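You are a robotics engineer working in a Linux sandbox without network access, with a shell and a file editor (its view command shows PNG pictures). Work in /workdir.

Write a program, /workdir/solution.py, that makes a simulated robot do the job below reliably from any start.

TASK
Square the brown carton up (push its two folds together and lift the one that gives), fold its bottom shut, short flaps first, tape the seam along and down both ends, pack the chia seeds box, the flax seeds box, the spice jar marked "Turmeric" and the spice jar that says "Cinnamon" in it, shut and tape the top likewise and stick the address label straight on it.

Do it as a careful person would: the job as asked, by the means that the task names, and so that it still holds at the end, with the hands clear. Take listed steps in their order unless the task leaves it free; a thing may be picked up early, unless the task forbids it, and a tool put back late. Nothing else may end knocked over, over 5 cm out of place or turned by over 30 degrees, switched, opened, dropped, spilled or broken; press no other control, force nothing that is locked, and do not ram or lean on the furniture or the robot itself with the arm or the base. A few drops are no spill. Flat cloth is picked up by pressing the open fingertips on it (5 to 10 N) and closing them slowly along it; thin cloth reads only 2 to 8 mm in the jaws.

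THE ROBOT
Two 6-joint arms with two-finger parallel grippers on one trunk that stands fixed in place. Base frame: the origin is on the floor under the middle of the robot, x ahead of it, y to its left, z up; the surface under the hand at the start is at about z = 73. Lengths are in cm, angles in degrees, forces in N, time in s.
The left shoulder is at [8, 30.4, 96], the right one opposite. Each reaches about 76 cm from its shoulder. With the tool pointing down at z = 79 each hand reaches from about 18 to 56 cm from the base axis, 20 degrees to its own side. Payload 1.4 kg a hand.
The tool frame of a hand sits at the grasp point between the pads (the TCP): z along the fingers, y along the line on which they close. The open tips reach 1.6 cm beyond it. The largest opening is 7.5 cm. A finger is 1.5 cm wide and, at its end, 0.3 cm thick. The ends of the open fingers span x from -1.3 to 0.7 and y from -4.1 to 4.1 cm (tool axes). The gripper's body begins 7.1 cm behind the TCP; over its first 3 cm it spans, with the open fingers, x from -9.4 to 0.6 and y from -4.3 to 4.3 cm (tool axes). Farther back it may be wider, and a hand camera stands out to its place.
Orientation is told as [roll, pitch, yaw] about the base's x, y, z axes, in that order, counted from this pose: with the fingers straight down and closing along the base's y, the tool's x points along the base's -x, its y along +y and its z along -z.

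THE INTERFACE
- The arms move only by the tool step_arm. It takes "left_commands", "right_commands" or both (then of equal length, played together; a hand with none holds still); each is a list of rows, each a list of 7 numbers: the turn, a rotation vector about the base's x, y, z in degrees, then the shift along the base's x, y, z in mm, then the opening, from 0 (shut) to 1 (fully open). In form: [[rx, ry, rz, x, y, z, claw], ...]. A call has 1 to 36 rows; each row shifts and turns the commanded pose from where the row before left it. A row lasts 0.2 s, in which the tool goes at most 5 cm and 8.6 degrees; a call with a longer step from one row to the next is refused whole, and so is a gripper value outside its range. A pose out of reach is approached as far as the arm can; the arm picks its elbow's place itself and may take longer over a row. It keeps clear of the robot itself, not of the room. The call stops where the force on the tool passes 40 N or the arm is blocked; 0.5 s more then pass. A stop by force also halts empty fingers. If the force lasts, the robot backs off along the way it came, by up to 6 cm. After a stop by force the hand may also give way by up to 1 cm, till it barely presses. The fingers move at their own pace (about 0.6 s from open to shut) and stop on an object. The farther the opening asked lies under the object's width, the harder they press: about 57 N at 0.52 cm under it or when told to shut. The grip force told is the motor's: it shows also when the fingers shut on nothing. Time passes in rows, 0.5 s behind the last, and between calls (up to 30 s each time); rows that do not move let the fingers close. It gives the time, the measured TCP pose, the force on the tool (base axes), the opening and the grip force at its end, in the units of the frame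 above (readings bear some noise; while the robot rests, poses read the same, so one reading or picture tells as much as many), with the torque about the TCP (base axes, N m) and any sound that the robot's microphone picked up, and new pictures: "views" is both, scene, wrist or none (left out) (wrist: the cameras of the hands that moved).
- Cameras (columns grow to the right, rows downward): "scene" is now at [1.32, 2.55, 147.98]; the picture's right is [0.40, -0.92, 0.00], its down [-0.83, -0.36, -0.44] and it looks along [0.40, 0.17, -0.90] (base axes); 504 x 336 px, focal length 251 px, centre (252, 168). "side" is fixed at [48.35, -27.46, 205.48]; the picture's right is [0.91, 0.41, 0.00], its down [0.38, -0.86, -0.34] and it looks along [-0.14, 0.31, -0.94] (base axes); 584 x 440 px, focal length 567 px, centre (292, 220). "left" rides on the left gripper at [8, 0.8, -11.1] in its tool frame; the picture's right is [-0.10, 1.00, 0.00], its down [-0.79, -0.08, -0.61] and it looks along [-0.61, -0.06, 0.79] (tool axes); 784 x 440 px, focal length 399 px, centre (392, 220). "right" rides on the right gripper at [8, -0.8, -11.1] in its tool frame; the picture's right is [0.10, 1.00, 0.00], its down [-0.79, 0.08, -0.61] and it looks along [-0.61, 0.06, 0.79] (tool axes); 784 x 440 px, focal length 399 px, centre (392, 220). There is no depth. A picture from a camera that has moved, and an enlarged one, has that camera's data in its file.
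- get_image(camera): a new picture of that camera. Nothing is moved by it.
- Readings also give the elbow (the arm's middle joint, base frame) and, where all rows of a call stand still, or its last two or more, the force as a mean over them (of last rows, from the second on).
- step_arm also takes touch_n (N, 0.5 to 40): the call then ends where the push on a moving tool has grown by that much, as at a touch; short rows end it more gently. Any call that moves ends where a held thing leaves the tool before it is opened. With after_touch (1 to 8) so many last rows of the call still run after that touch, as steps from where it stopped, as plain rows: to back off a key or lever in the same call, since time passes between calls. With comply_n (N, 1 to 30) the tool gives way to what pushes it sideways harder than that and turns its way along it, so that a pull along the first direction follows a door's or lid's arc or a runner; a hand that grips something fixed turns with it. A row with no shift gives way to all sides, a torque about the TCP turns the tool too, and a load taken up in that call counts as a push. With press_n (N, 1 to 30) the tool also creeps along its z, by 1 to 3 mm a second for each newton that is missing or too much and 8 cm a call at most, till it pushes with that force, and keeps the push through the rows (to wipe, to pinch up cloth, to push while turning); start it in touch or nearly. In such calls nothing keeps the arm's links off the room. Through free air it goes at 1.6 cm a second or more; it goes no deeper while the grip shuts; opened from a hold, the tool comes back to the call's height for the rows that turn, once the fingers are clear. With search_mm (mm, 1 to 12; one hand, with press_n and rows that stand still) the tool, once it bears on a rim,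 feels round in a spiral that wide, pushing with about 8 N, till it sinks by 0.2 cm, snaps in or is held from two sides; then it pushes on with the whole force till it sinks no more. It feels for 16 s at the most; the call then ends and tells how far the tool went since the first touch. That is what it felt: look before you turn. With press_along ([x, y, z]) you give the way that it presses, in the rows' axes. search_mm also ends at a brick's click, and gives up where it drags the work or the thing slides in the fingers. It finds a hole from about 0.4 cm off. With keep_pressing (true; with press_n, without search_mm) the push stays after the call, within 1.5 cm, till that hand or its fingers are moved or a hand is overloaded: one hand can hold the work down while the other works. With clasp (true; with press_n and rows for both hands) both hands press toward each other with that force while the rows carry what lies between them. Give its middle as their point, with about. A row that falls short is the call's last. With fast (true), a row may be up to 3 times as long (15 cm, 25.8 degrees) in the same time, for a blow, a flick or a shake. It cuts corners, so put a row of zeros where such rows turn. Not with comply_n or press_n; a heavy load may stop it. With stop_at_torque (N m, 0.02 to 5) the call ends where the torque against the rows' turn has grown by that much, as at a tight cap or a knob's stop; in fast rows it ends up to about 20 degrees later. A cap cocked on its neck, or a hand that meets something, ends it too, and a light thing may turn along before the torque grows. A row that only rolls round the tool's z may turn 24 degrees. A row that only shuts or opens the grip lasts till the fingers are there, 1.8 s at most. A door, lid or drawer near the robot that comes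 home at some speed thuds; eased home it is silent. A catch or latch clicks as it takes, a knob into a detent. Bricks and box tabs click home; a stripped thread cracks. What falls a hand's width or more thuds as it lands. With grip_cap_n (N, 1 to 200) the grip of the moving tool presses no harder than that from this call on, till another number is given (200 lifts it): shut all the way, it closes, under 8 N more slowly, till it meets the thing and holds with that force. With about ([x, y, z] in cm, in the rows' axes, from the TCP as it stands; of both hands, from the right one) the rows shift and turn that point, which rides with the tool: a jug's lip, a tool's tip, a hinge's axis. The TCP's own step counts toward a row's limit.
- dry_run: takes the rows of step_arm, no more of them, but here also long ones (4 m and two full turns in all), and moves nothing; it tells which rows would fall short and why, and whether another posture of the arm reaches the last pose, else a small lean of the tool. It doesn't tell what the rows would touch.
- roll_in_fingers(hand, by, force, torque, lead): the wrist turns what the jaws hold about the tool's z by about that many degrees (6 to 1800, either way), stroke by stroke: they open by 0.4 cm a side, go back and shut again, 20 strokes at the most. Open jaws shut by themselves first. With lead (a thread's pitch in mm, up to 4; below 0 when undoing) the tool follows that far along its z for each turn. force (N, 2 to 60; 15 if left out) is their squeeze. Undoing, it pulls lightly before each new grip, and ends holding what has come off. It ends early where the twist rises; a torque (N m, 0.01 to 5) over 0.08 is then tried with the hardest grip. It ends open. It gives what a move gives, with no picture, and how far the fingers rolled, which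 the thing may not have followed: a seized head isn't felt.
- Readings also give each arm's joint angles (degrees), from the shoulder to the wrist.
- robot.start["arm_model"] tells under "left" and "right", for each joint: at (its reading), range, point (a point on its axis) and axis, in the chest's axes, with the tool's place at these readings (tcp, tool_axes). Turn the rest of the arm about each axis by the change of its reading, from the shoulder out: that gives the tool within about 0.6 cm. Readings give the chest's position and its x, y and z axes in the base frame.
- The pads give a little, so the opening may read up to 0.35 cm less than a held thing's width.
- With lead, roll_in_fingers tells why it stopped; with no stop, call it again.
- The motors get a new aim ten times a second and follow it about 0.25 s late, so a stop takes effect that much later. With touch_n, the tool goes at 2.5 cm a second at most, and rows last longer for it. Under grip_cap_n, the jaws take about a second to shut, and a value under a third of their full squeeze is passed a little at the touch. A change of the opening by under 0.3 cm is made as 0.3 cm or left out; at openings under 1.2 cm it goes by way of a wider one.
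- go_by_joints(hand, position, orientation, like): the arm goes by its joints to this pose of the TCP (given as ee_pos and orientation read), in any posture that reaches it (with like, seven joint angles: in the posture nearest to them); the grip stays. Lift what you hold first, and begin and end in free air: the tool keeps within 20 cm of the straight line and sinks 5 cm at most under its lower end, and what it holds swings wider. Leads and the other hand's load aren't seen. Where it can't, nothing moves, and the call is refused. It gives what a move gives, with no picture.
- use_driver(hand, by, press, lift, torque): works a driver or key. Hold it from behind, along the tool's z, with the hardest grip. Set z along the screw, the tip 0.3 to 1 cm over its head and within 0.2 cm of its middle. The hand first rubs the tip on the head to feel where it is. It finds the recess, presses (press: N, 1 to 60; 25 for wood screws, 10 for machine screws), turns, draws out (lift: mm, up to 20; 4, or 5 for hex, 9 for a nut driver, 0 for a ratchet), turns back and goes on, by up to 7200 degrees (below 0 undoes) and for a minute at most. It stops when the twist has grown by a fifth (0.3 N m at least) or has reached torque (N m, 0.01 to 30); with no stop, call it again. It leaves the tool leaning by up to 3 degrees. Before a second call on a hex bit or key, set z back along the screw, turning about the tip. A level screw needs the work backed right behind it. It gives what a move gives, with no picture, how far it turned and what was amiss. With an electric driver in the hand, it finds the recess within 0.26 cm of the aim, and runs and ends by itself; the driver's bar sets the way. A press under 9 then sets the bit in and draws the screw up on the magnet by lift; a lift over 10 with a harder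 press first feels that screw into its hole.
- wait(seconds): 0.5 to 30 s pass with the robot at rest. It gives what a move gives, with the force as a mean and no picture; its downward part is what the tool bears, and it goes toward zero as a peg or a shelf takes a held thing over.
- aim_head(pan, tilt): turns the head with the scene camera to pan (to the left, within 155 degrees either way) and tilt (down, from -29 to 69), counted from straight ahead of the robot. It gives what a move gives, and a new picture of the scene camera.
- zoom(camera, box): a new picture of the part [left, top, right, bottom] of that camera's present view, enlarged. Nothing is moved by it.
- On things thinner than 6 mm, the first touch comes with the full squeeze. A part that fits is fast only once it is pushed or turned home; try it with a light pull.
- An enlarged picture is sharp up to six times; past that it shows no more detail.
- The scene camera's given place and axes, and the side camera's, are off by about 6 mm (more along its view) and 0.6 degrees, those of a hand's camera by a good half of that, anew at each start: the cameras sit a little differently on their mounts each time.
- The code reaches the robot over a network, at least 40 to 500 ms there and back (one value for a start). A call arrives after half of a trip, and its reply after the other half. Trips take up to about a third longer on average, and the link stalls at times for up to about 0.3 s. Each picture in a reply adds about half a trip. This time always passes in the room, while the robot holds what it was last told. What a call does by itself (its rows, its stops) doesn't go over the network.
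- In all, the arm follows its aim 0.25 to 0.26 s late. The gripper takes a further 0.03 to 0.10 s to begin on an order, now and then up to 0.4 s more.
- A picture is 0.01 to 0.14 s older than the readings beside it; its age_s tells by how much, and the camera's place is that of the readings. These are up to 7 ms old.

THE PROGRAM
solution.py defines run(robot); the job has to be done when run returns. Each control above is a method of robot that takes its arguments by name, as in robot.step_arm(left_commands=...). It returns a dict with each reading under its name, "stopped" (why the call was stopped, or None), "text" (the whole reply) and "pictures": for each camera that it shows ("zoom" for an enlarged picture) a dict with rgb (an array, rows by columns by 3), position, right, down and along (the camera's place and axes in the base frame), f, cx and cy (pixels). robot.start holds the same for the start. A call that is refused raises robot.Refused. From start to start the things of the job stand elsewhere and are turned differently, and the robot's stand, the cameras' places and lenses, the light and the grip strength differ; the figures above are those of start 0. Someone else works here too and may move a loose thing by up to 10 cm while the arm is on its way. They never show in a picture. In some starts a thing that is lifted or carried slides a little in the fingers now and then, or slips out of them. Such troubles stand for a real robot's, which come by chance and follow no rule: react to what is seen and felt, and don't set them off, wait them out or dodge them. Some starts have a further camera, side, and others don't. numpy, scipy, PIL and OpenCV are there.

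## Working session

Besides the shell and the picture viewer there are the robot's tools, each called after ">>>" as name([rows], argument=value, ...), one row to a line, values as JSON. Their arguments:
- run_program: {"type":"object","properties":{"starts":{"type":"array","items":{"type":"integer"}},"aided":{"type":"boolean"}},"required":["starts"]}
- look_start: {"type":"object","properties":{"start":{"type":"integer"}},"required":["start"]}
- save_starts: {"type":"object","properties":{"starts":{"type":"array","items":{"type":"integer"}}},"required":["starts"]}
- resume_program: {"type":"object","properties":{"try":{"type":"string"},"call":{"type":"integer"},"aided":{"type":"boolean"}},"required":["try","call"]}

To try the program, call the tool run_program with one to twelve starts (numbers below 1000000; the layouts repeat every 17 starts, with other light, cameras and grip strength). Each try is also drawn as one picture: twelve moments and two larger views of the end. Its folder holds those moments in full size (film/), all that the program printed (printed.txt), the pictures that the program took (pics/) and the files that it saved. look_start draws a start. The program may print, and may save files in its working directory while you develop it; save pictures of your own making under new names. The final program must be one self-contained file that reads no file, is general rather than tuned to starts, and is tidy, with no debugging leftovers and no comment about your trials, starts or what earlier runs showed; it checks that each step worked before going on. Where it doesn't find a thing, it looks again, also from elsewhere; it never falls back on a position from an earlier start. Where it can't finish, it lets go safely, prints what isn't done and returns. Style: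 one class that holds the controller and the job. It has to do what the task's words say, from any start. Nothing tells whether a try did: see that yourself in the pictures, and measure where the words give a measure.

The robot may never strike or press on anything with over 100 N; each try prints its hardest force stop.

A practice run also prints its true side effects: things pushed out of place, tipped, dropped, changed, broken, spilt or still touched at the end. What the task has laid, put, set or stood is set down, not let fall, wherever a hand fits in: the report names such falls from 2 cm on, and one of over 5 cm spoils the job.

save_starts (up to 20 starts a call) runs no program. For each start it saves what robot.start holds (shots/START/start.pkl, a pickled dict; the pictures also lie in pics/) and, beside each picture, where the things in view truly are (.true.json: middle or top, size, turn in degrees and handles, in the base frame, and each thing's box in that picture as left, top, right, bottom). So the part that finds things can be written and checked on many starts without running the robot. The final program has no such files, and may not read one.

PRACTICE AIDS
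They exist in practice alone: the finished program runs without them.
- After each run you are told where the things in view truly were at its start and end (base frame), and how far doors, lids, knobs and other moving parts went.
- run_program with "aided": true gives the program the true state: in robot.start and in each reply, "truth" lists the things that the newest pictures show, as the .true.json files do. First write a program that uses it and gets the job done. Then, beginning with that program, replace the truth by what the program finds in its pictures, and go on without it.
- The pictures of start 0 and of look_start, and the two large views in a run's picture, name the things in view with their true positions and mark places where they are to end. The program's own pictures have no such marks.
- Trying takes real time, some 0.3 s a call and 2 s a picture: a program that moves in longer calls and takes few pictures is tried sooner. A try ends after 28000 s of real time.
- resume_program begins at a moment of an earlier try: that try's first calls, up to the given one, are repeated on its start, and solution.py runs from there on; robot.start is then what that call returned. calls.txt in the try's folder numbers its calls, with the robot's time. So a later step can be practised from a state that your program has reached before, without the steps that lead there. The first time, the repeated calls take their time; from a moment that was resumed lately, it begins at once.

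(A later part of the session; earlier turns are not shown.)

View /workdir/view/a.png

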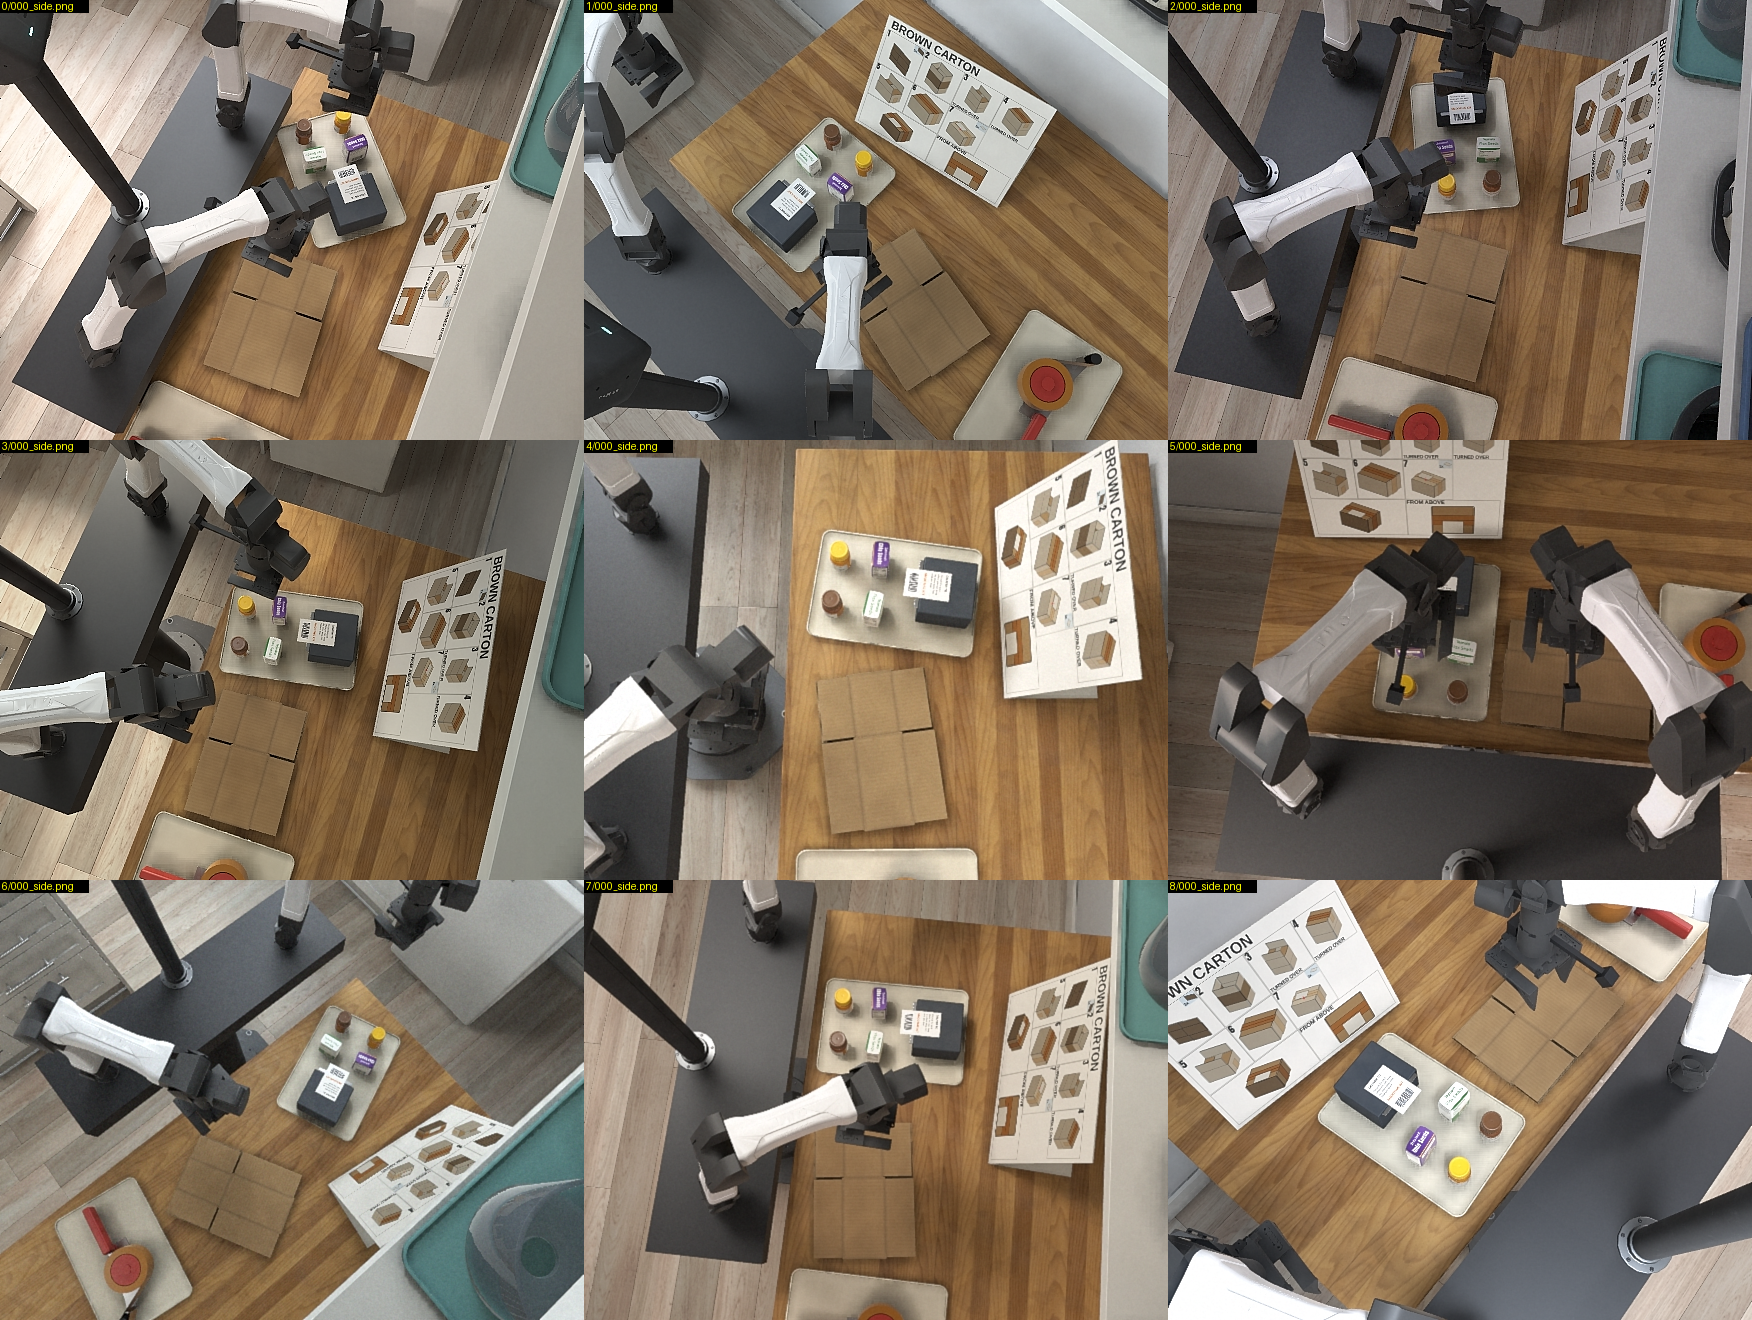

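View /workdir/view/b.png

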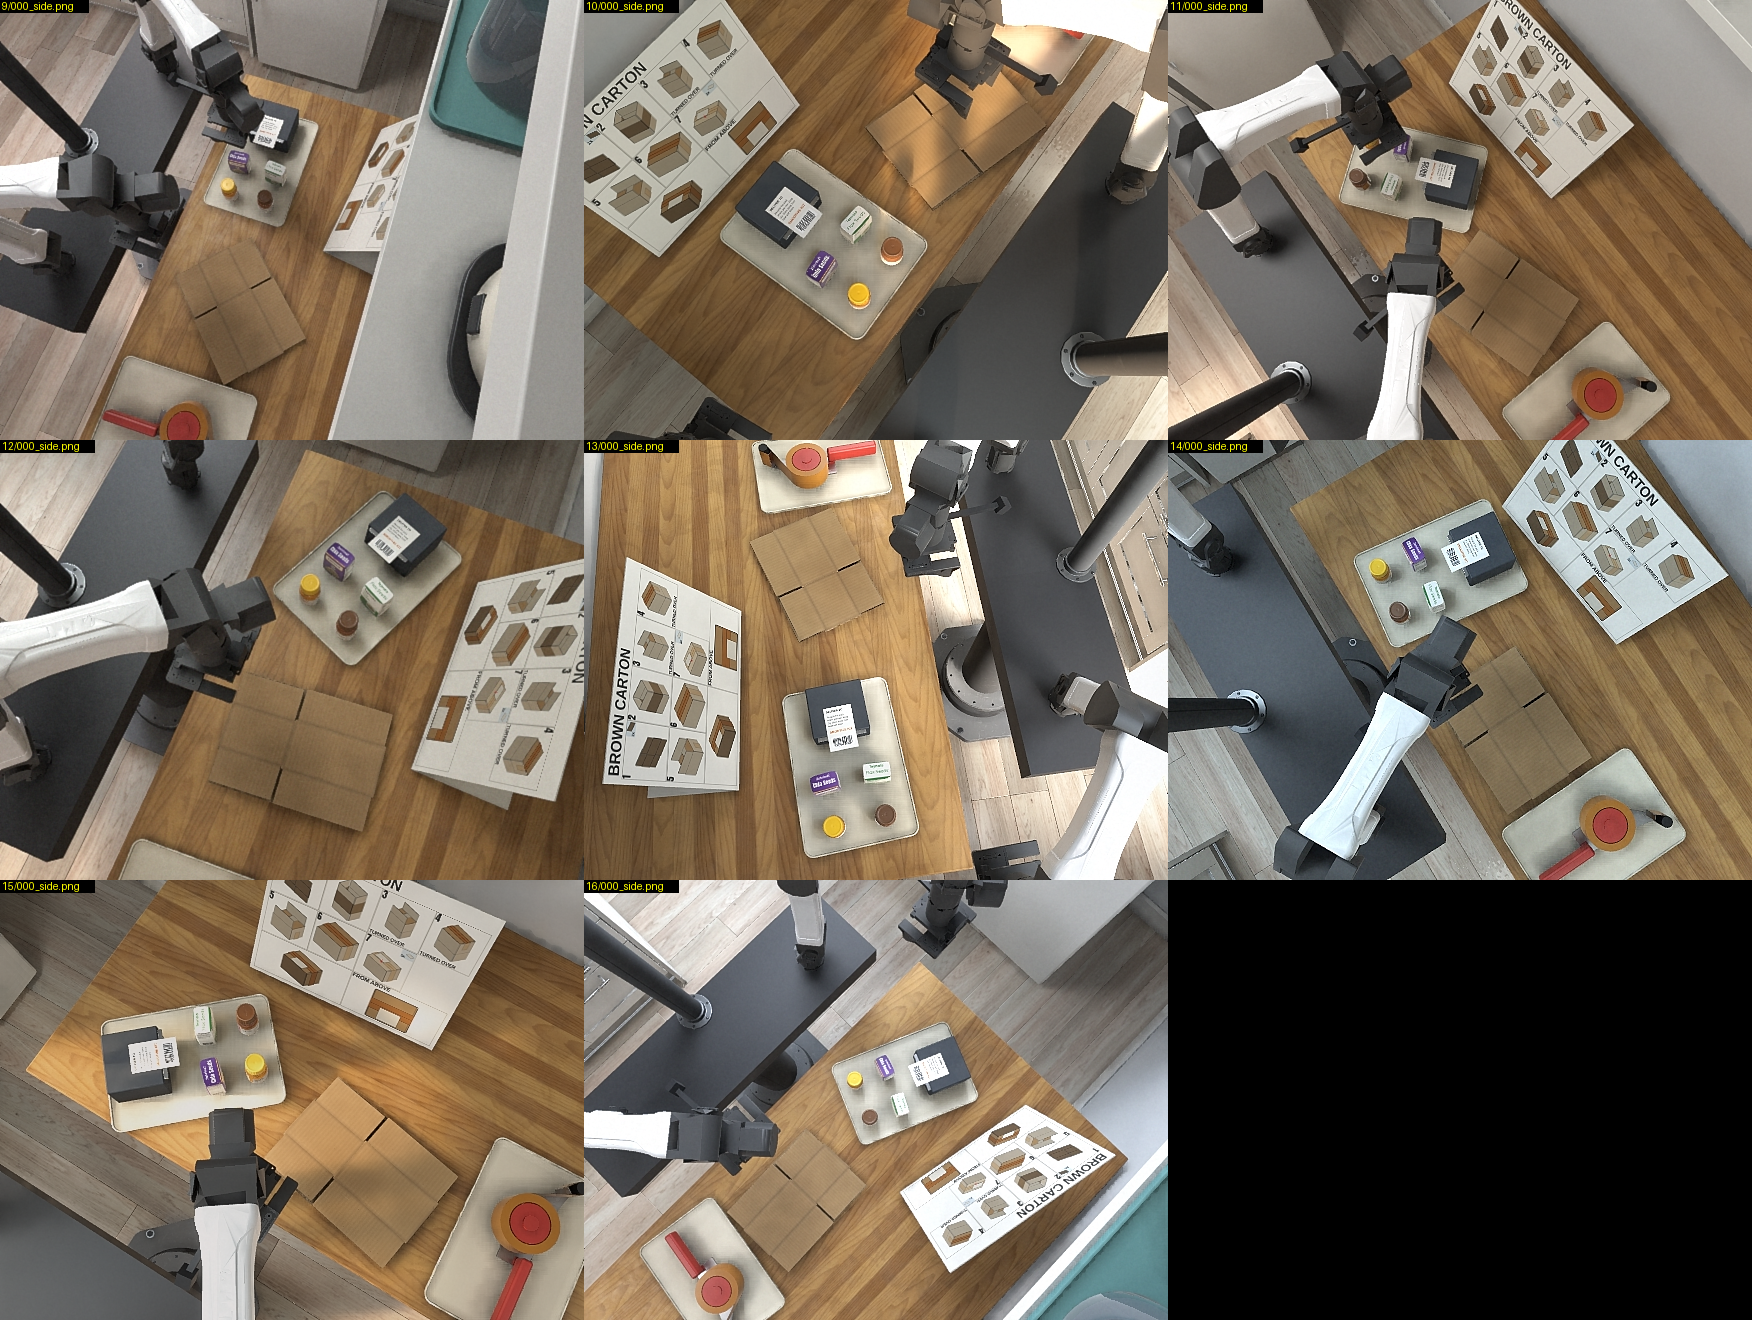

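View /workdir/view/c.png

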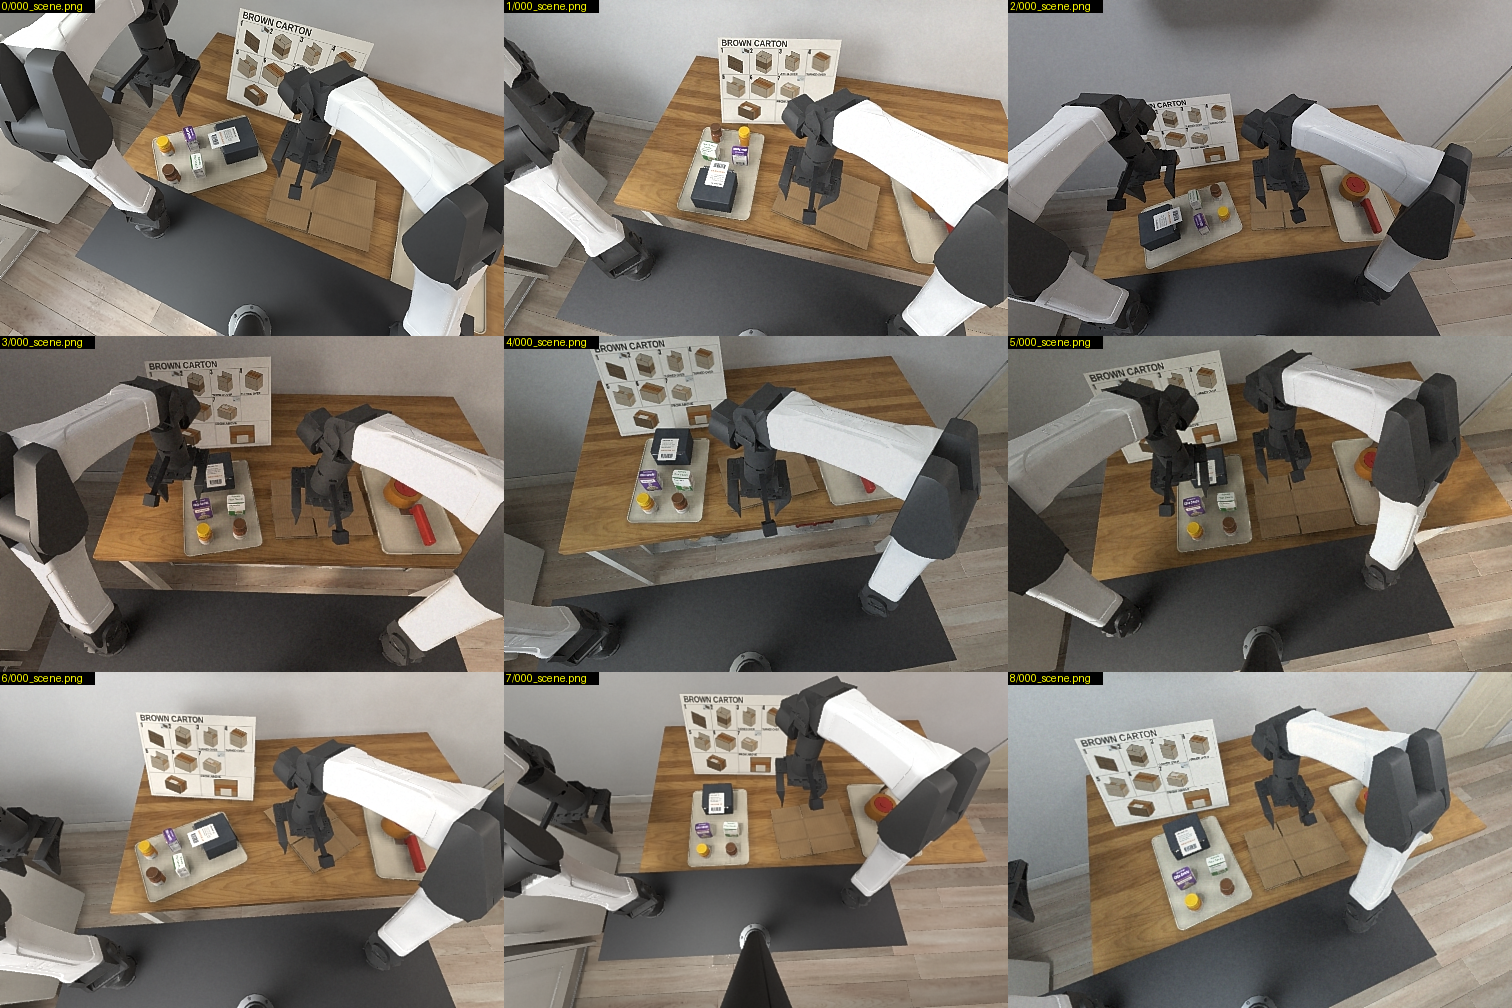

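```bash
cd /workdir; cat > tools/tab.py <<'EOF'
import json,glob,pickle
for s in range(17):
    T={}
    for f in glob.glob(f'shots/{s}/pics/*.true.json'):
        for t in json.load(open(f))['things']:
            k=(t['name'],tuple(t.get('centre',t.get('top'))))
            T[k]=t
    d=pickle.load(open(f'shots/{s}/start.pkl','rb'))
    print('---',s, d['left_ee_pos'], d['right_ee_pos'], d['chest position'], d['head pan, tilt'])
    for k,t in sorted(T.items()):
        if 'flap' in k[0] or 'wall' in k[0] or k[0]=='lid' or 'inside' in k[0]: continue
        print('   ',k[0],k[1],t.get('size'),t.get('yaw'),t.get('foot_top_z'), t.get('handles',''))
EOF
python3 tools/tab.py | head -150
```

```text
--- 0 [28.66, 36.22, 102.4] [27.15, 2.67, 95.66] [-0.01, 0.01, 95.99] [23.3, 64.0]
    address label (38.4, 27.8, 81.0) [5.8, 9.0, 0.0] -138.0 [80.9, 81.1] 
    brown carton (33.4, -1.2, 73.2) [18.0, 9.6, 0.4] -84.0 [73.0, 73.3] 
    chia seeds box (35.5, 38.8, 77.2) [5.6, 3.6, 7.4] -134.0 [73.5, 80.9] 
    flax seeds box (27.5, 31.7, 77.2) [5.6, 3.6, 7.4] -143.0 [73.5, 80.9] 
    spice jar (21.9, 38.1, 77.0) [4.3, 4.3, 7.0] -146.0 [73.5, 80.5] 
    spice jar (29.7, 45.1, 77.0) [4.3, 4.3, 7.0] -128.0 [73.5, 80.5] 
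--- 1 [27.82, 57.38, 95.93] [26.96, -4.53, 95.74] [0.0, -0.0, 95.99] [12.8, 59.3]
    address label (37.0, 21.3, 81.0) [5.8, 9.0, 0.0] 93.0 [80.9, 81.1] 
    brown carton (40.9, -8.2, 73.2) [18.0, 9.6, 0.4] -102.0 [73.0, 73.3] 
    chia seeds box (47.4, 16.7, 77.2) [5.6, 3.6, 7.4] 97.0 [73.5, 80.9] 
    flax seeds box (46.8, 27.3, 77.2) [5.6, 3.6, 7.4] 88.0 [73.5, 80.9] 
    label feeder (33.2, 21.1, 77.2) [12.0, 11.8, 7.5] 93.0 [73.5, 81.0] 
    spice jar (55.3, 27.8, 77.0) [4.3, 4.3, 7.0] 85.0 [73.5, 80.5] 
    spice jar (55.9, 17.3, 77.0) [4.3, 4.3, 7.0] 103.0 [73.5, 80.5] 
--- 2 [31.85, 23.36, 101.23] [25.96, -8.59, 101.59] [-0.0, -0.0, 96.0] [-5.9, 54.4]
    address label (34.5, 28.4, 81.0) [5.8, 9.0, 0.0] 17.0 [80.9, 81.1] 
    brown carton (40.4, -10.0, 73.2) [18.0, 9.6, 0.4] -94.0 [73.0, 73.3] 
    chia seeds box (32.5, 17.2, 77.2) [5.6, 3.6, 7.4] 21.0 [73.5, 80.9] 
    flax seeds box (42.7, 20.3, 77.2) [5.6, 3.6, 7.4] 12.0 [73.5, 80.9] 
    label feeder (33.4, 32.0, 77.2) [12.0, 11.8, 7.5] 17.0 [73.5, 81.0] 
    parcel parts tray (36.3, 22.5, 73.4) [24.0, 35.0, 0.9] 17.0 [73.0, 73.9] 
    spice jar (35.2, 9.1, 77.0) [4.3, 4.3, 7.0] 27.0 [73.5, 80.5] 
    spice jar (45.2, 12.2, 77.0) [4.3, 4.3, 7.0] 9.0 [73.5, 80.5] 
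--- 3 [35.42, 17.72, 95.87] [30.21, -13.88, 95.84] [0.01, 0.01, 96.0] [1.7, 58.6]
    address label (53.9, 13.5, 81.0) [5.8, 9.0, 0.0] -80.0 [80.9, 81.1] 
    brown carton (47.2, -14.4, 73.2) [18.0, 9.6, 0.4] -86.0 [73.0, 73.3] 
    chia seeds box (43.1, 16.8, 77.2) [5.6, 3.6, 7.4] -76.0 [73.5, 80.9] 
    flax seeds box (45.0, 6.3, 77.2) [5.6, 3.6, 7.4] -85.0 [73.5, 80.9] 
    label feeder (57.7, 14.1, 77.2) [12.0, 11.8, 7.5] -80.0 [73.5, 81.0] 
    parcel parts tray (47.9, 12.4, 73.4) [24.0, 35.0, 0.9] -80.0 [73.0, 73.9] 
    spice jar (34.7, 15.1, 77.0) [4.3, 4.3, 7.0] -70.0 [73.5, 80.5] 
    spice jar (36.6, 4.7, 77.0) [4.3, 4.3, 7.0] -88.0 [73.5, 80.5] 
--- 4 [23.31, 49.56, 101.61] [26.49, -6.46, 98.02] [-0.0, -0.01, 96.0] [-8.1, 62.0]
    address label (61.7, 19.2, 81.0) [5.8, 9.0, 0.0] -97.0 [80.9, 81.1] 
    brown carton (51.7, -6.3, 73.2) [18.0, 9.6, 0.4] -82.0 [73.0, 73.3] 
    chia seeds box (52.4, 25.7, 77.2) [5.6, 3.6, 7.4] -93.0 [73.5, 80.9] 
    flax seeds box (51.0, 15.1, 77.2) [5.6, 3.6, 7.4] -102.0 [73.5, 80.9] 
    spice jar (42.6, 16.2, 77.0) [4.3, 4.3, 7.0] -105.0 [73.5, 80.5] 
    spice jar (44.0, 26.6, 77.0) [4.3, 4.3, 7.0] -87.0 [73.5, 80.5] 
--- 5 [30.9, 12.53, 95.84] [31.83, -10.56, 95.77] [0.0, -0.02, 96.0] [-9.6, 65.5]
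    address label (46.9, 10.1, 81.0) [5.8, 9.0, 0.0] -91.0 [80.9, 81.1] 
    brown carton (34.4, -13.4, 73.2) [18.0, 9.6, 0.4] -92.0 [73.0, 73.3] 
    chia seeds box (36.9, 15.4, 77.2) [5.6, 3.6, 7.4] -87.0 [73.5, 80.9] 
    flax seeds box (36.7, 4.7, 77.2) [5.6, 3.6, 7.4] -96.0 [73.5, 80.9] 
    parcel parts tray (40.8, 10.2, 73.4) [24.0, 35.0, 0.9] -91.0 [73.0, 73.9] 
    spice jar (28.2, 4.9, 77.0) [4.3, 4.3, 7.0] -99.0 [73.5, 80.5] 
    spice jar (28.4, 15.4, 77.0) [4.3, 4.3, 7.0] -81.0 [73.5, 80.5] 
--- 6 [26.08, 46.6, 100.06] [30.18, -14.15, 95.86] [0.01, 0.0, 95.99] [-3.6, 60.5]
    address label (44.8, 14.1, 81.0) [5.8, 9.0, 0.0] -158.0 [80.9, 81.1] 
    brown carton (44.8, -28.2, 73.2) [18.0, 9.6, 0.4] 29.0 [73.0, 73.3] 
    chia seeds box (45.8, 25.5, 77.2) [5.6, 3.6, 7.4] -154.0 [73.5, 80.9] 
    flax seeds box (35.9, 21.4, 77.2) [5.6, 3.6, 7.4] -163.0 [73.5, 80.9] 
    label feeder (46.3, 10.6, 77.2) [12.0, 11.8, 7.5] -158.0 [73.5, 81.0] 
    spice jar (32.7, 29.3, 77.0) [4.3, 4.3, 7.0] -166.0 [73.5, 80.5] 
    spice jar (42.4, 33.2, 77.0) [4.3, 4.3, 7.0] -148.0 [73.5, 80.5] 
--- 7 [26.69, 45.66, 95.83] [30.77, -12.75, 101.06] [-0.01, 0.0, 96.0] [-1.5, 68.8]
    address label (44.1, 13.3, 81.0) [5.8, 9.0, 0.0] -90.0 [80.9, 81.1] 
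    brown carton (34.3, -18.7, 73.2) [18.0, 9.6, 0.4] -83.0 [73.0, 73.3] 
    chia seeds box (34.0, 18.4, 77.2) [5.6, 3.6, 7.4] -86.0 [73.5, 80.9] 
    flax seeds box (34.1, 7.7, 77.2) [5.6, 3.6, 7.4] -95.0 [73.5, 80.9] 
    spice jar (25.5, 18.2, 77.0) [4.3, 4.3, 7.0] -80.0 [73.5, 80.5] 
    spice jar (25.6, 7.7, 77.0) [4.3, 4.3, 7.0] -98.0 [73.5, 80.5] 
--- 8 [28.97, 41.44, 98.07] [32.81, -21.93, 95.9] [0.02, -0.0, 96.01] [-20.7, 59.9]
    address label (46.2, 4.9, 81.0) [5.8, 9.0, 0.0] -85.0 [80.9, 81.1] 
    brown carton (35.7, -22.0, 73.2) [18.0, 9.6, 0.4] -91.0 [73.0, 73.3] 
    chia seeds box (35.7, 9.2, 77.2) [5.6, 3.6, 7.4] -81.0 [73.5, 80.9] 
    flax seeds box (36.6, -1.5, 77.2) [5.6, 3.6, 7.4] -90.0 [73.5, 80.9] 
    spice jar (27.2, 8.2, 77.0) [4.3, 4.3, 7.0] -75.0 [73.5, 80.5] 
    spice jar (28.2, -2.2, 77.0) [4.3, 4.3, 7.0] -93.0 [73.5, 80.5] 
--- 9 [31.34, 11.32, 95.93] [27.64, -18.52, 100.99] [0.02, -0.0, 95.99] [-1.2, 61.6]
    address label (39.2, 22.0, 81.0) [5.8, 9.0, 0.0] 0.0 [80.9, 81.1] 
    brown carton (42.8, -20.7, 73.2) [18.0, 9.6, 0.4] -42.0 [73.0, 73.3] 
    chia seeds box (34.0, 11.9, 77.2) [5.6, 3.6, 7.4] 4.0 [73.5, 80.9] 
    flax seeds box (44.7, 11.9, 77.2) [5.6, 3.6, 7.4] -5.0 [73.5, 80.9] 
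    label feeder (39.2, 25.8, 77.2) [12.0, 11.8, 7.5] 0.0 [73.5, 81.0] 
    parcel parts tray (39.2, 15.9, 73.4) [24.0, 35.0, 0.9] 0.0 [73.0, 73.9] 
    spice jar (34.3, 3.4, 77.0) [4.3, 4.3, 7.0] 10.0 [73.5, 80.5] 
    spice jar (44.8, 3.4, 77.0) [4.3, 4.3, 7.0] -8.0 [73.5, 80.5] 
--- 10 [27.73, 44.28, 95.68] [35.45, -23.07, 95.84] [-0.02, -0.01, 96.01] [1.6, 61.1]
    address label (51.4, 9.2, 81.0) [5.8, 9.0, 0.0] -89.0 [80.9, 81.1] 
    brown carton (40.4, -20.5, 73.2) [18.0, 9.6, 0.4] -105.0 [73.0, 73.3] 
    chia seeds box (41.2, 14.2, 77.2) [5.6, 3.6, 7.4] -85.0 [73.5, 80.9] 
    flax seeds box (41.4, 3.5, 77.2) [5.6, 3.6, 7.4] -94.0 [73.5, 80.9] 
    spice jar (32.7, 13.8, 77.0) [4.3, 4.3, 7.0] -79.0 [73.5, 80.5] 
    spice jar (32.9, 3.3, 77.0) [4.3, 4.3, 7.0] -97.0 [73.5, 80.5] 
--- 11 [36.69, 30.59, 95.77] [27.23, -0.26, 95.74] [-0.0, 0.0, 96.0] [13.4, 60.7]
    address label (48.4, 20.3, 81.0) [5.8, 9.0, 0.0] -141.0 [80.9, 81.1] 
    brown carton (41.4, -8.6, 73.2) [18.0, 9.6, 0.4] -72.0 [73.0, 73.3] 
    chia seeds box (46.1, 31.5, 77.2) [5.6, 3.6, 7.4] -137.0 [73.5, 80.9] 
    flax seeds box (37.8, 24.7, 77.2) [5.6, 3.6, 7.4] -146.0 [73.5, 80.9] 
    label feeder (50.8, 17.4, 77.2) [12.0, 11.8, 7.5] -141.0 [73.5, 81.0] 
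    parcel parts tray (44.6, 25.1, 73.4) [24.0, 35.0, 0.9] -141.0 [73.0, 73.9] 
    spice jar (32.4, 31.3, 77.0) [4.3, 4.3, 7.0] -149.0 [73.5, 80.5] 
    spice jar (40.6, 37.9, 77.0) [4.3, 4.3, 7.0] -131.0 [73.5, 80.5] 
--- 12 [23.03, 50.14, 101.56] [26.89, -4.85, 95.85] [0.02, 0.0, 96.0] [10.7, 60.1]
    address label (49.3, 35.0, 81.0) [5.8, 9.0, 0.0] -24.0 [80.9, 81.1] 
    brown carton (40.8, -10.3, 73.2) [18.0, 9.6, 0.4] 5.0 [73.0, 73.3] 
    chia seeds box (40.4, 27.8, 77.2) [5.6, 3.6, 7.4] -20.0 [73.5, 80.9] 
    flax seeds box (50.2, 23.5, 77.2) [5.6, 3.6, 7.4] -29.0 [73.5, 80.9] 
    spice jar (37.2, 20.0, 77.0) [4.3, 4.3, 7.0] -14.0 [73.5, 80.5] 
    spice jar (46.8, 15.7, 77.0) [4.3, 4.3, 7.0] -32.0 [73.5, 80.5] 
--- 13 [23.06, 61.0, 95.89] [27.24, 1.13, 98.45] [-0.01, 0.01, 96.02] [18.9, 48.7]
    address label (51.3, 28.4, 81.0) [5.8, 9.0, 0.0] -176.0 [80.9, 81.1] 
    brown carton (51.3, -6.8, 73.2) [18.0, 9.6, 0.4] -70.0 [73.0, 73.3] 
    chia seeds box (55.8, 38.9, 77.2) [5.6, 3.6, 7.4] -172.0 [73.5, 80.9] 
    flax seeds box (45.1, 38.1, 77.2) [5.6, 3.6, 7.4] 179.0 [73.5, 80.9] 
    label feeder (51.6, 24.6, 77.2) [12.0, 11.8, 7.5] -176.0 [73.5, 81.0] 
    spice jar (44.5, 46.6, 77.0) [4.3, 4.3, 7.0] 176.0 [73.5, 80.5] 
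    spice jar (55.0, 47.4, 77.0) [4.3, 4.3, 7.0] -166.0 [73.5, 80.5] 
--- 14 [28.88, 42.06, 96.64] [28.41, -17.38, 98.92] [-0.0, -0.01, 96.0] [-3.0, 60.4]
    address label (51.4, 5.8, 81.0) [5.8, 9.0, 0.0] -97.0 [80.9, 81.1] 
    brown carton (39.9, -26.1, 73.2) [18.0, 9.6, 0.4] -88.0 [73.0, 73.4] 
    chia seeds box (42.0, 12.3, 77.2) [5.6, 3.6, 7.4] -93.0 [73.5, 80.9] 
    flax seeds box (40.7, 1.6, 77.2) [5.6, 3.6, 7.4] -102.0 [73.5, 80.9] 
    spice jar (32.2, 2.7, 77.0) [4.3, 4.3, 7.0] -105.0 [73.5, 80.5] 
    spice jar (33.5, 13.1, 77.0) [4.3, 4.3, 7.0] -87.0 [73.5, 80.5] 
--- 15 [26.57, 46.01, 95.68] [31.08, -10.92, 95.81] [-0.0, -0.01, 96.0] [-5.2, 55.6]
    address label (47.9, 20.1, 81.0) [5.8, 9.0, 0.0] 42.0 [80.9, 81.1] 
    brown carton (51.7, -17.8, 73.2) [18.0, 9.6, 0.4] -101.0 [73.0, 73.3] 
    chia seeds box (50.8, 9.1, 77.2) [5.6, 3.6, 7.4] 46.0 [73.5, 80.9] 
    flax seeds box (58.8, 16.2, 77.2) [5.6, 3.6, 7.4] 37.0 [73.5, 80.9] 
    label feeder (45.4, 23.0, 77.2) [12.0, 11.8, 7.5] 42.0 [73.5, 81.0] 
    spice jar (56.6, 2.9, 77.0) [4.3, 4.3, 7.0] 52.0 [73.5, 80.5] 
    spice jar (64.4, 9.9, 77.0) [4.3, 4.3, 7.0] 34.0 [73.5, 80.5] 
--- 16 [23.33, 49.06, 101.23] [25.87, -8.46, 99.49] [-0.0, -0.01, 96.02] [20.9, 54.3]
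    address label (46.9, 31.4, 81.0) [5.8, 9.0, 0.0] -23.0 [80.9, 81.1] 
    brown carton (45.8, -10.5, 73.2) [18.0, 9.6, 0.4] -88.0 [73.0, 73.3] 
    chia seeds box (38.1, 24.2, 77.2) [5.6, 3.6, 7.4] -19.0 [73.5, 80.9] 
    flax seeds box (47.9, 20.0, 77.2) [5.6, 3.6, 7.4] -28.0 [73.5, 80.9] 
    label feeder (48.4, 34.9, 77.2) [12.0, 11.8, 7.5] -23.0 [73.5, 81.0] 
    spice jar (34.9, 16.4, 77.0) [4.3, 4.3, 7.0] -13.0 [73.5, 80.5] 
    spice jar (44.5, 12.2, 77.0) [4.3, 4.3, 7.0] -31.0 [73.5, 80.5] 
```

```bash
cd /workdir; cat > solution.py <<'EOF'
import numpy as np, json
def run(robot):
    s=robot.start
    print(json.dumps(s.get('truth')))
    r=robot.step_arm(left_commands=[[0,0,0,0,20,20,1]]*6,right_commands=[[0,0,0,0,-40,30,1]]*6)
    print(r['text'])
    r=robot.aim_head(pan=20,tilt=45)
    print(r['text'])
    p=r['pictures']['scene']
    def px(p,X):
        d=np.array(X)-p['position']; z=d@p['along']
        return p['cx']+p['f']*(d@p['right'])/z, p['cy']+p['f']*(d@p['down'])/z
    u,v=px(p,[63,20,85])
    r=robot.zoom(camera='scene',box=[int(u-80),int(v-55),int(u+80),int(v+55)])
    print(r['text'], {k:v for k,v in r['pictures']['zoom'].items() if k!='rgb'}, r['pictures']['zoom']['rgb'].shape)
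    for du,dv in((-32,-22),(32,-22),(-32,25),(32,25)):
        r=robot.zoom(camera='scene',box=[int(u+du-42),int(v+dv-28),int(u+du+42),int(v+dv+28)])
    r=robot.step_arm(right_commands=[[0,0,0,0,-35,0,1]]*5,views='wrist')
    print(r['text'])
    print(json.dumps(r.get('truth')))
    r=robot.step_arm(right_commands=[[0,0,0,10,0,-30,1]]*5,views='wrist')
    r=robot.step_arm(right_commands=[[0,0,0,-10,45,30,1]]*9)
    r=robot.aim_head(pan=-45,tilt=55)
    print(json.dumps(r.get('truth')))
    p=r['pictures']['scene']
    u,v=px(p,[33,-40,78])
    r=robot.zoom(camera='scene',box=[int(u-60),int(v-50),int(u+60),int(v+50)])
EOF
```

```text
(no output)
```

>>> run_program(starts=[3], aided=true)

```text
start 3: the program crashed; ended at 9 s after 10 calls; force stops 0; side effects: none; picture: runs/002_start3/film.png
truly, at the start (base frame, cm): brown carton middle [47.2, -14.4, 73.2], turned -86.0 degrees; chia seeds box middle [43.1, 16.8, 77.2], turned -76.0 degrees; brown carton inside top [43.0, -14.6, 79.8], turned -86.0 degrees; flax seeds box middle [45.0, 6.3, 77.2], turned -85.0 degrees; spice jar middle [34.7, 15.1, 77.0], turned -70.0 degrees; spice jar middle [36.6, 4.7, 77.0], turned -88.0 degrees; address label middle [53.9, 13.5, 81.0], turned -80.0 degrees; lid middle [34.7, 15.1, 79.9], turned -70.0 degrees; lid middle [36.6, 4.7, 79.9], turned -88.0 degrees; brown carton left bottom flap middle [39.3, -12.3, 73.8], turned to 0.0 degrees (shut 90.0, open 0.0); brown carton front bottom flap middle [39.1, -14.9, 73.2], turned to 0.0 degrees (shut 90.0, open 0.0); parcel parts tray middle [47.9, 12.4, 73.4], turned -80.0 degrees; brown carton left wall middle [47.1, -11.9, 73.8], turned to 2.0 degrees (shut 90.0, open 0.0); brown carton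 back bottom flap middle [39.9, -27.8, 74.0], turned to 0.0 degrees (shut 90.0, open 0.0); label feeder middle [57.7, 14.1, 77.2], turned -80.0 degrees; brown carton back wall middle [48.0, -27.3, 74.0], turned to 178.0 degrees (shut 90.0, open 0.0)
truly, at the end (base frame, cm): brown carton middle [47.2, -14.4, 73.2], turned -86.0 degrees; chia seeds box middle [43.1, 16.8, 77.2], turned -76.0 degrees; brown carton inside top [43.0, -14.6, 79.8], turned -86.0 degrees; flax seeds box middle [45.0, 6.3, 77.2], turned -85.0 degrees; spice jar middle [34.7, 15.1, 77.0], turned -70.0 degrees; spice jar middle [36.6, 4.7, 77.0], turned -88.0 degrees; address label middle [53.9, 13.5, 81.0], turned -80.0 degrees; brown carton right bottom flap middle [40.5, -30.3, 73.4], turned to -0.0 degrees (shut 90.0, open 0.0); brown carton back bottom flap middle [39.9, -27.8, 74.0], turned to 0.0 degrees (shut 90.0, open 0.0); red tape gun middle [48.7, -49.9, 76.4], turned 1.0 degrees; parcel fittings tray middle [48.9, -50.4, 73.4], turned -89.0 degrees; lid middle [34.7, 15.1, 79.9], turned -70.0 degrees; brown carton right wall middle [48.2, -29.9, 73.4], turned to 2.0 degrees (shut 90.0, open 0.0); brown carton back wall middle [48.0, -27.3, 74.0], turned to 178.0 degrees (shut 90.0, open 0.0); lid middle [36.6, 4.7, 79.9], turned -88.0 degrees; brown carton right top flap middle [55.9, -29.4, 73.4], turned to -0.0 degrees (shut 90.0, open 0.0)
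truly, parts that move: brown carton left bottom flap turns from 90 (shut) to 0 (open) degrees: 0 at the start, 0 to 0 on the way, 0 at the end; brown carton front bottom flap turns from 90 (shut) to 0 (open) degrees: 0 at the start, 0 to 0 on the way, 0 at the end; brown carton left wall turns from 90 (shut) to 0 (open) degrees: 2 at the start, 2 to 2 on the way, 2 at the end; brown carton back bottom flap turns from 90 (shut) to 0 (open) degrees: 0 at the start, 0 to 0 on the way, 0 at the end; brown carton back wall turns from 90 (shut) to 0 (open) degrees: 178 at the start, 178 to 178 on the way, 178 at the end; brown carton right bottom flap turns from 90 (shut) to 0 (open) degrees: -0 at the start, -0 to -0 on the way, -0 at the end; brown carton right wall turns from 90 (shut) to 0 (open) degrees: 2 at the start, 2 to 2 on the way, 2 at the end; brown carton right top flap turns from 90 (shut) to 0 (open) degrees: -0 at the start, -0 to -0 on the way, -0 at the end
0, "foot_top_z": [73.5, 80.9]}, {"name": "spice jar", "centre": [34.7, 15.1, 77.0], "size": [4.3, 4.3, 7.0], "yaw": -70.0, "tilt": 0, "foot_top_z": [73.5, 80.5]}, {"name": "spice jar", "centre": [36.6, 4.7, 77.0], "size": [4.3, 4.3, 7.0], "yaw": -88.0, "tilt": 0, "foot_top_z": [73.5, 80.5]}, {"name": "address label", "centre": [53.9, 13.5, 81.0], "size": [5.8, 9.0, 0.0], "yaw": -80.0, "tilt": 0, "foot_top_z": [80.9, 81.1]}, {"name": "lid", "centre": [34.7, 15.1, 79.9], "size": [3.9, 3.9, 1.8], "yaw": -70.0, "tilt": 0, "foot_top_z": [79.0, 80.8]}, {"name": "lid", "centre": [36.6, 4.7, 79.9], "size": [3.9, 3.9, 1.8], "yaw": -88.0, "tilt": 0, "foot_top_z": [79.0, 80.8]}, {"name": "parcel parts tray", "centre": [47.9, 12.4, 73.4], "size": [24.0, 35.0, 0.9], "yaw": -80.0, "tilt": 0, "foot_top_z": [73.0, 73.9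]}, {"name": "brown carton right bottom flap", "centre": [40.5, -30.3, 73.4], "handles": [[37.9, -28.4, 73.3]], "moves": "turns", "axis": [-0.06, 1.0, -0.03], "pivot": [43.8, -30.1, 73.4], "now": -0.0, "shut_open": [90.0, 0.0]}, {"name": "brown carton back bottom flap", "centre": [39.9, -27.8, 74.0], "handles": [[37.6, -30.9, 74.0]], "moves": "turns", "axis": [0.06, -1.0, 0.0], "pivot": [43.2, -27.6, 74.0], "now": 0.0, "shut_open": [90.0, 0.0]}, {"name": "label feeder", "centre": [57.7, 14.1, 77.2], "size": [12.0, 11.8, 7.5], "yaw": -80.0, "tilt": 0, "foot_top_z": [73.5, 81.0]}, {"name": "red tape gun", "centre": [48.7, -49.9, 76.4], "size": [30.7, 12.5, 5.8], "yaw": 1.0, "tilt": 0, "foot_top_z": [73.5, 79.3], "handles": [[39.4, -51.8, 76.4]]}, {"name": "parcel fittings tray", "centre": [48.9, -50.4, 73.4], "size": [24.0, 35.0, 0.9], "yaw": -89.0, "tilt": 0, "foot_top_z": [73.0, 73.9]}, {"name": "brown carton back wall", "centre": [48.0, -27.3, 74.0], "moves": "turns", "axis": [-1.0, -0.06, 0.0], "pivot": [48.6, -36.3, 73.8], "now": 178.0, "shut_open": [90.0, 0.0]}]
Traceback (most recent call last):
  File "solution.py", line 22, in run
    r=robot.step_arm(right_commands=[[0,0,0,-10,45,30,1]]*9)
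Refused: row 1 steps farther than a row can; nothing moved
```

```bash
cd /workdir; ls -R runs/002_start3; cat runs/002_start3/calls.txt | cut -c1-200; cat runs/002_start3/printed.txt | cut -c1-250 | head -70; P=runs/002_start3/pics; python3 tools/mont.py view/a.png 2 1 $(ls $P/*zoom.png | tail -4)
```

```text
runs/002_start3:
calls.txt
film
film.png
pics
printed.txt
solution.py

runs/002_start3/film:
00_0s.png
01_0s.png
02_3s.png
03_3s.png
04_3s.png
05_3s.png
06_9s.png
07_9s.png
08_9s.png
09_9s.png
10_9s.png
11_9s.png

runs/002_start3/pics:
000_left.json
000_left.png
000_right.json
000_right.png
000_scene.json
000_scene.png
000_side.json
000_side.png
002_scene.json
002_scene.png
003_zoom.json
003_zoom.png
004_zoom.json
004_zoom.png
005_zoom.json
005_zoom.png
006_zoom.json
006_zoom.png
007_zoom.json
007_zoom.png
008_right.json
008_right.png
009_right.json
009_right.png
1 1.3 s step_arm
2 2.8 s aim_head
3 3.2 s zoom
4 3.7 s zoom
5 4.1 s zoom
6 4.5 s zoom
7 5.0 s zoom
8 6.9 s step_arm
9 8.9 s step_arm
[{"name": "brown carton", "centre": [47.2, -14.4, 73.2], "size": [18.0, 9.6, 0.4], "yaw": -86.0, "tilt": 0, "foot_top_z": [73.0, 73.3]}, {"name": "chia seeds box", "centre": [43.1, 16.8, 77.2], "size": [5.6, 3.6, 7.4], "yaw": -76.0, "tilt": 0, "foot_
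clock: 1.3
left_ee_pos: [35.45, 23.59, 101.49]
left_orientation: [0.4, 0.2, 0.1]
left_contact_force: [-1.0, -0.3, -0.2]
left_ft_torque: [0.0, -0.04, 0.02]
left_gripper_width: 7.49
left_grasp_force: 0.1
left_joint angles: [10.9, 16.9, 0.0, 77.1, 86.2, 90.4, 11.0]
left_elbow: [15.49, 28.17, 121.28]
right_ee_pos: [30.58, -23.68, 102.81]
right_orientation: [-0.2, 0.9, -0.3]
right_contact_force: [0.4, 0.3, 0.1]
right_ft_torque: [0.01, 0.01, -0.03]
right_gripper_width: 7.49
right_grasp_force: 0.0
right_joint angles: [12.2, 7.0, 0.0, 86.3, 87.6, 90.0, 12.5]
right_elbow: [11.1, -28.91, 122.19]
right hand out of reach, approached as far as the arm can: row 3 (row 3: joint 4 at its end (1 is at the shoulder); short by 2.7 cm and 0.0 degrees)
left joints allow a turn about the tool's z of: [130.0, -110.0]
right joints allow a turn about the tool's z of: [110.0, -140.0]
chest position: [0.01, 0.01, 96.0]
chest axes: [[1.0, 0.0, 0.0], [0.0, 1.0, 0.0], [0.0, 0.0, 1.0]]
head pan, tilt: [1.7, 58.6]
clock: 2.8
left_ee_pos: [35.48, 23.63, 101.49]
left_orientation: [0.4, 0.1, 0.1]
left_contact_force: [-0.1, 0.1, 0.0]
left_ft_torque: [-0.01, -0.01, 0.01]
left_gripper_width: 7.49
left_grasp_force: 0.0
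left_joint angles: [10.8, 16.9, 0.0, 77.1, 86.1, 90.4, 10.9]
left_elbow: [15.49, 28.17, 121.28]
right_ee_pos: [30.59, -23.67, 102.81]
right_orientation: [-0.2, 0.9, -0.3]
right_contact_force: [0.2, 0.2, -0.4]
right_ft_torque: [0.03, -0.06, -0.03]
right_gripper_width: 7.49
right_grasp_force: 0.0
right_joint angles: [12.3, 7.0, 0.0, 86.3, 87.6, 90.0, 12.5]
right_elbow: [11.1, -28.91, 122.19]
chest position: [0.01, 0.01, 96.0]
chest axes: [[1.0, 0.0, 0.0], [0.0, 1.0, 0.0], [0.0, 0.0, 1.0]]
head pan, tilt: [20.0, 44.9]
3.05 times; it has an f, cx and cy of its own {'position': array([  3.44,   2.92, 150.51]), 'right': array([ 0.3419, -0.9397,  0.    ]), 'down': array([-0.6635, -0.2414, -0.7081]), 'along': array([ 0.6654,  0.2421, -0.7061]), 'f': 792.1, 'cx': 215.3,
clock: 6.9
left_ee_pos: [35.49, 23.64, 101.5]
left_orientation: [0.4, 0.1, 0.1]
left_contact_force: [-0.5, -0.2, -0.4]
left_ft_torque: [-0.04, 0.0, 0.0]
left_gripper_width: 7.49
left_grasp_force: 0.1
left_joint angles: [10.8, 16.9, 0.0, 77.1, 86.1, 90.4, 10.9]
left_elbow: [15.49, 28.17, 121.28]
right_ee_pos: [29.96, -41.08, 103.04]
right_orientation: [-0.2, 0.4, 0.0]
right_contact_force: [-1.7, 0.9, -1.4]
right_ft_torque: [0.0, 0.0, -0.04]
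right_gripper_width: 7.49
right_grasp_force: 0.2
right_joint angles: [-21.1, 8.3, 0.0, 84.2, 87.7, 90.3, -21.1]
right_elbow: [11.4, -32.1, 122.1]
right joints allow a turn about the tool's z of: [0.0, 0.0]
chest position: [0.01, 0.01, 96.0]
chest axes: [[1.0, 0.0, 0.0], [0.0, 1.0, 0.0], [0.0, 0.0, 1.0]]
head pan, tilt: [20.0, 44.9]
[{"name": "brown carton", "centre": [47.2, -14.4, 73.2], "size": [18.0, 9.6, 0.4], "yaw": -86.0, "tilt": 0, "foot_top_z": [73.0, 73.3]}, {"name": "chia seeds box", "centre": [43.1, 16.8, 77.2], "size": [5.6, 3.6, 7.4], "yaw": -76.0, "tilt": 0, "foot_
Traceback (most recent call last):
```

View /workdir/view/a.png

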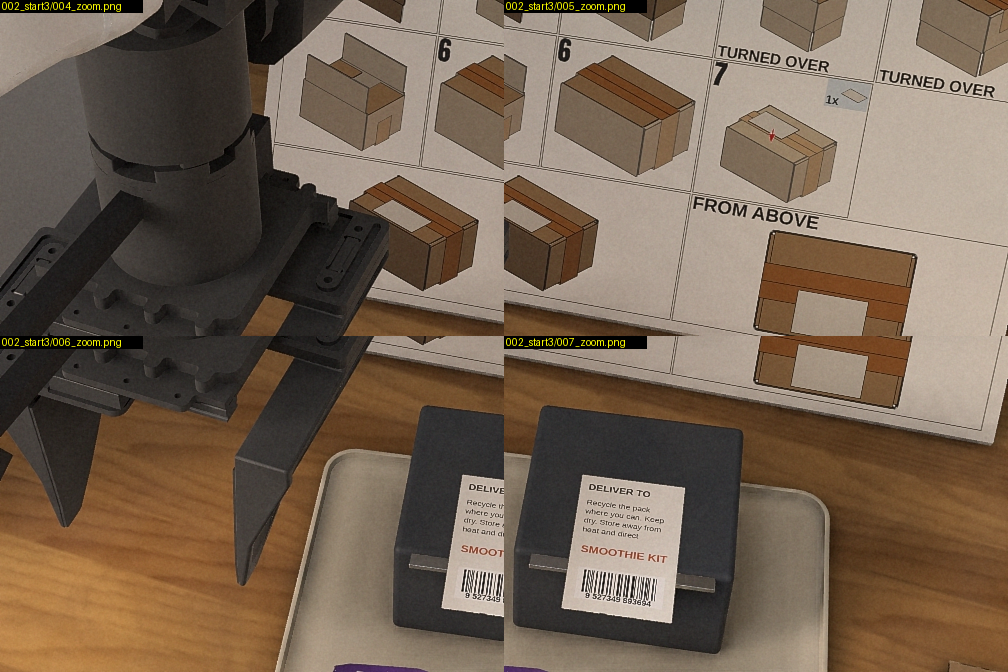

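```bash
cd /workdir; P=runs/002_start3/pics; python3 tools/mont.py view/a.png 1 1.3 $P/008_right.png $P/009_right.png
```

```text
(no output)
```

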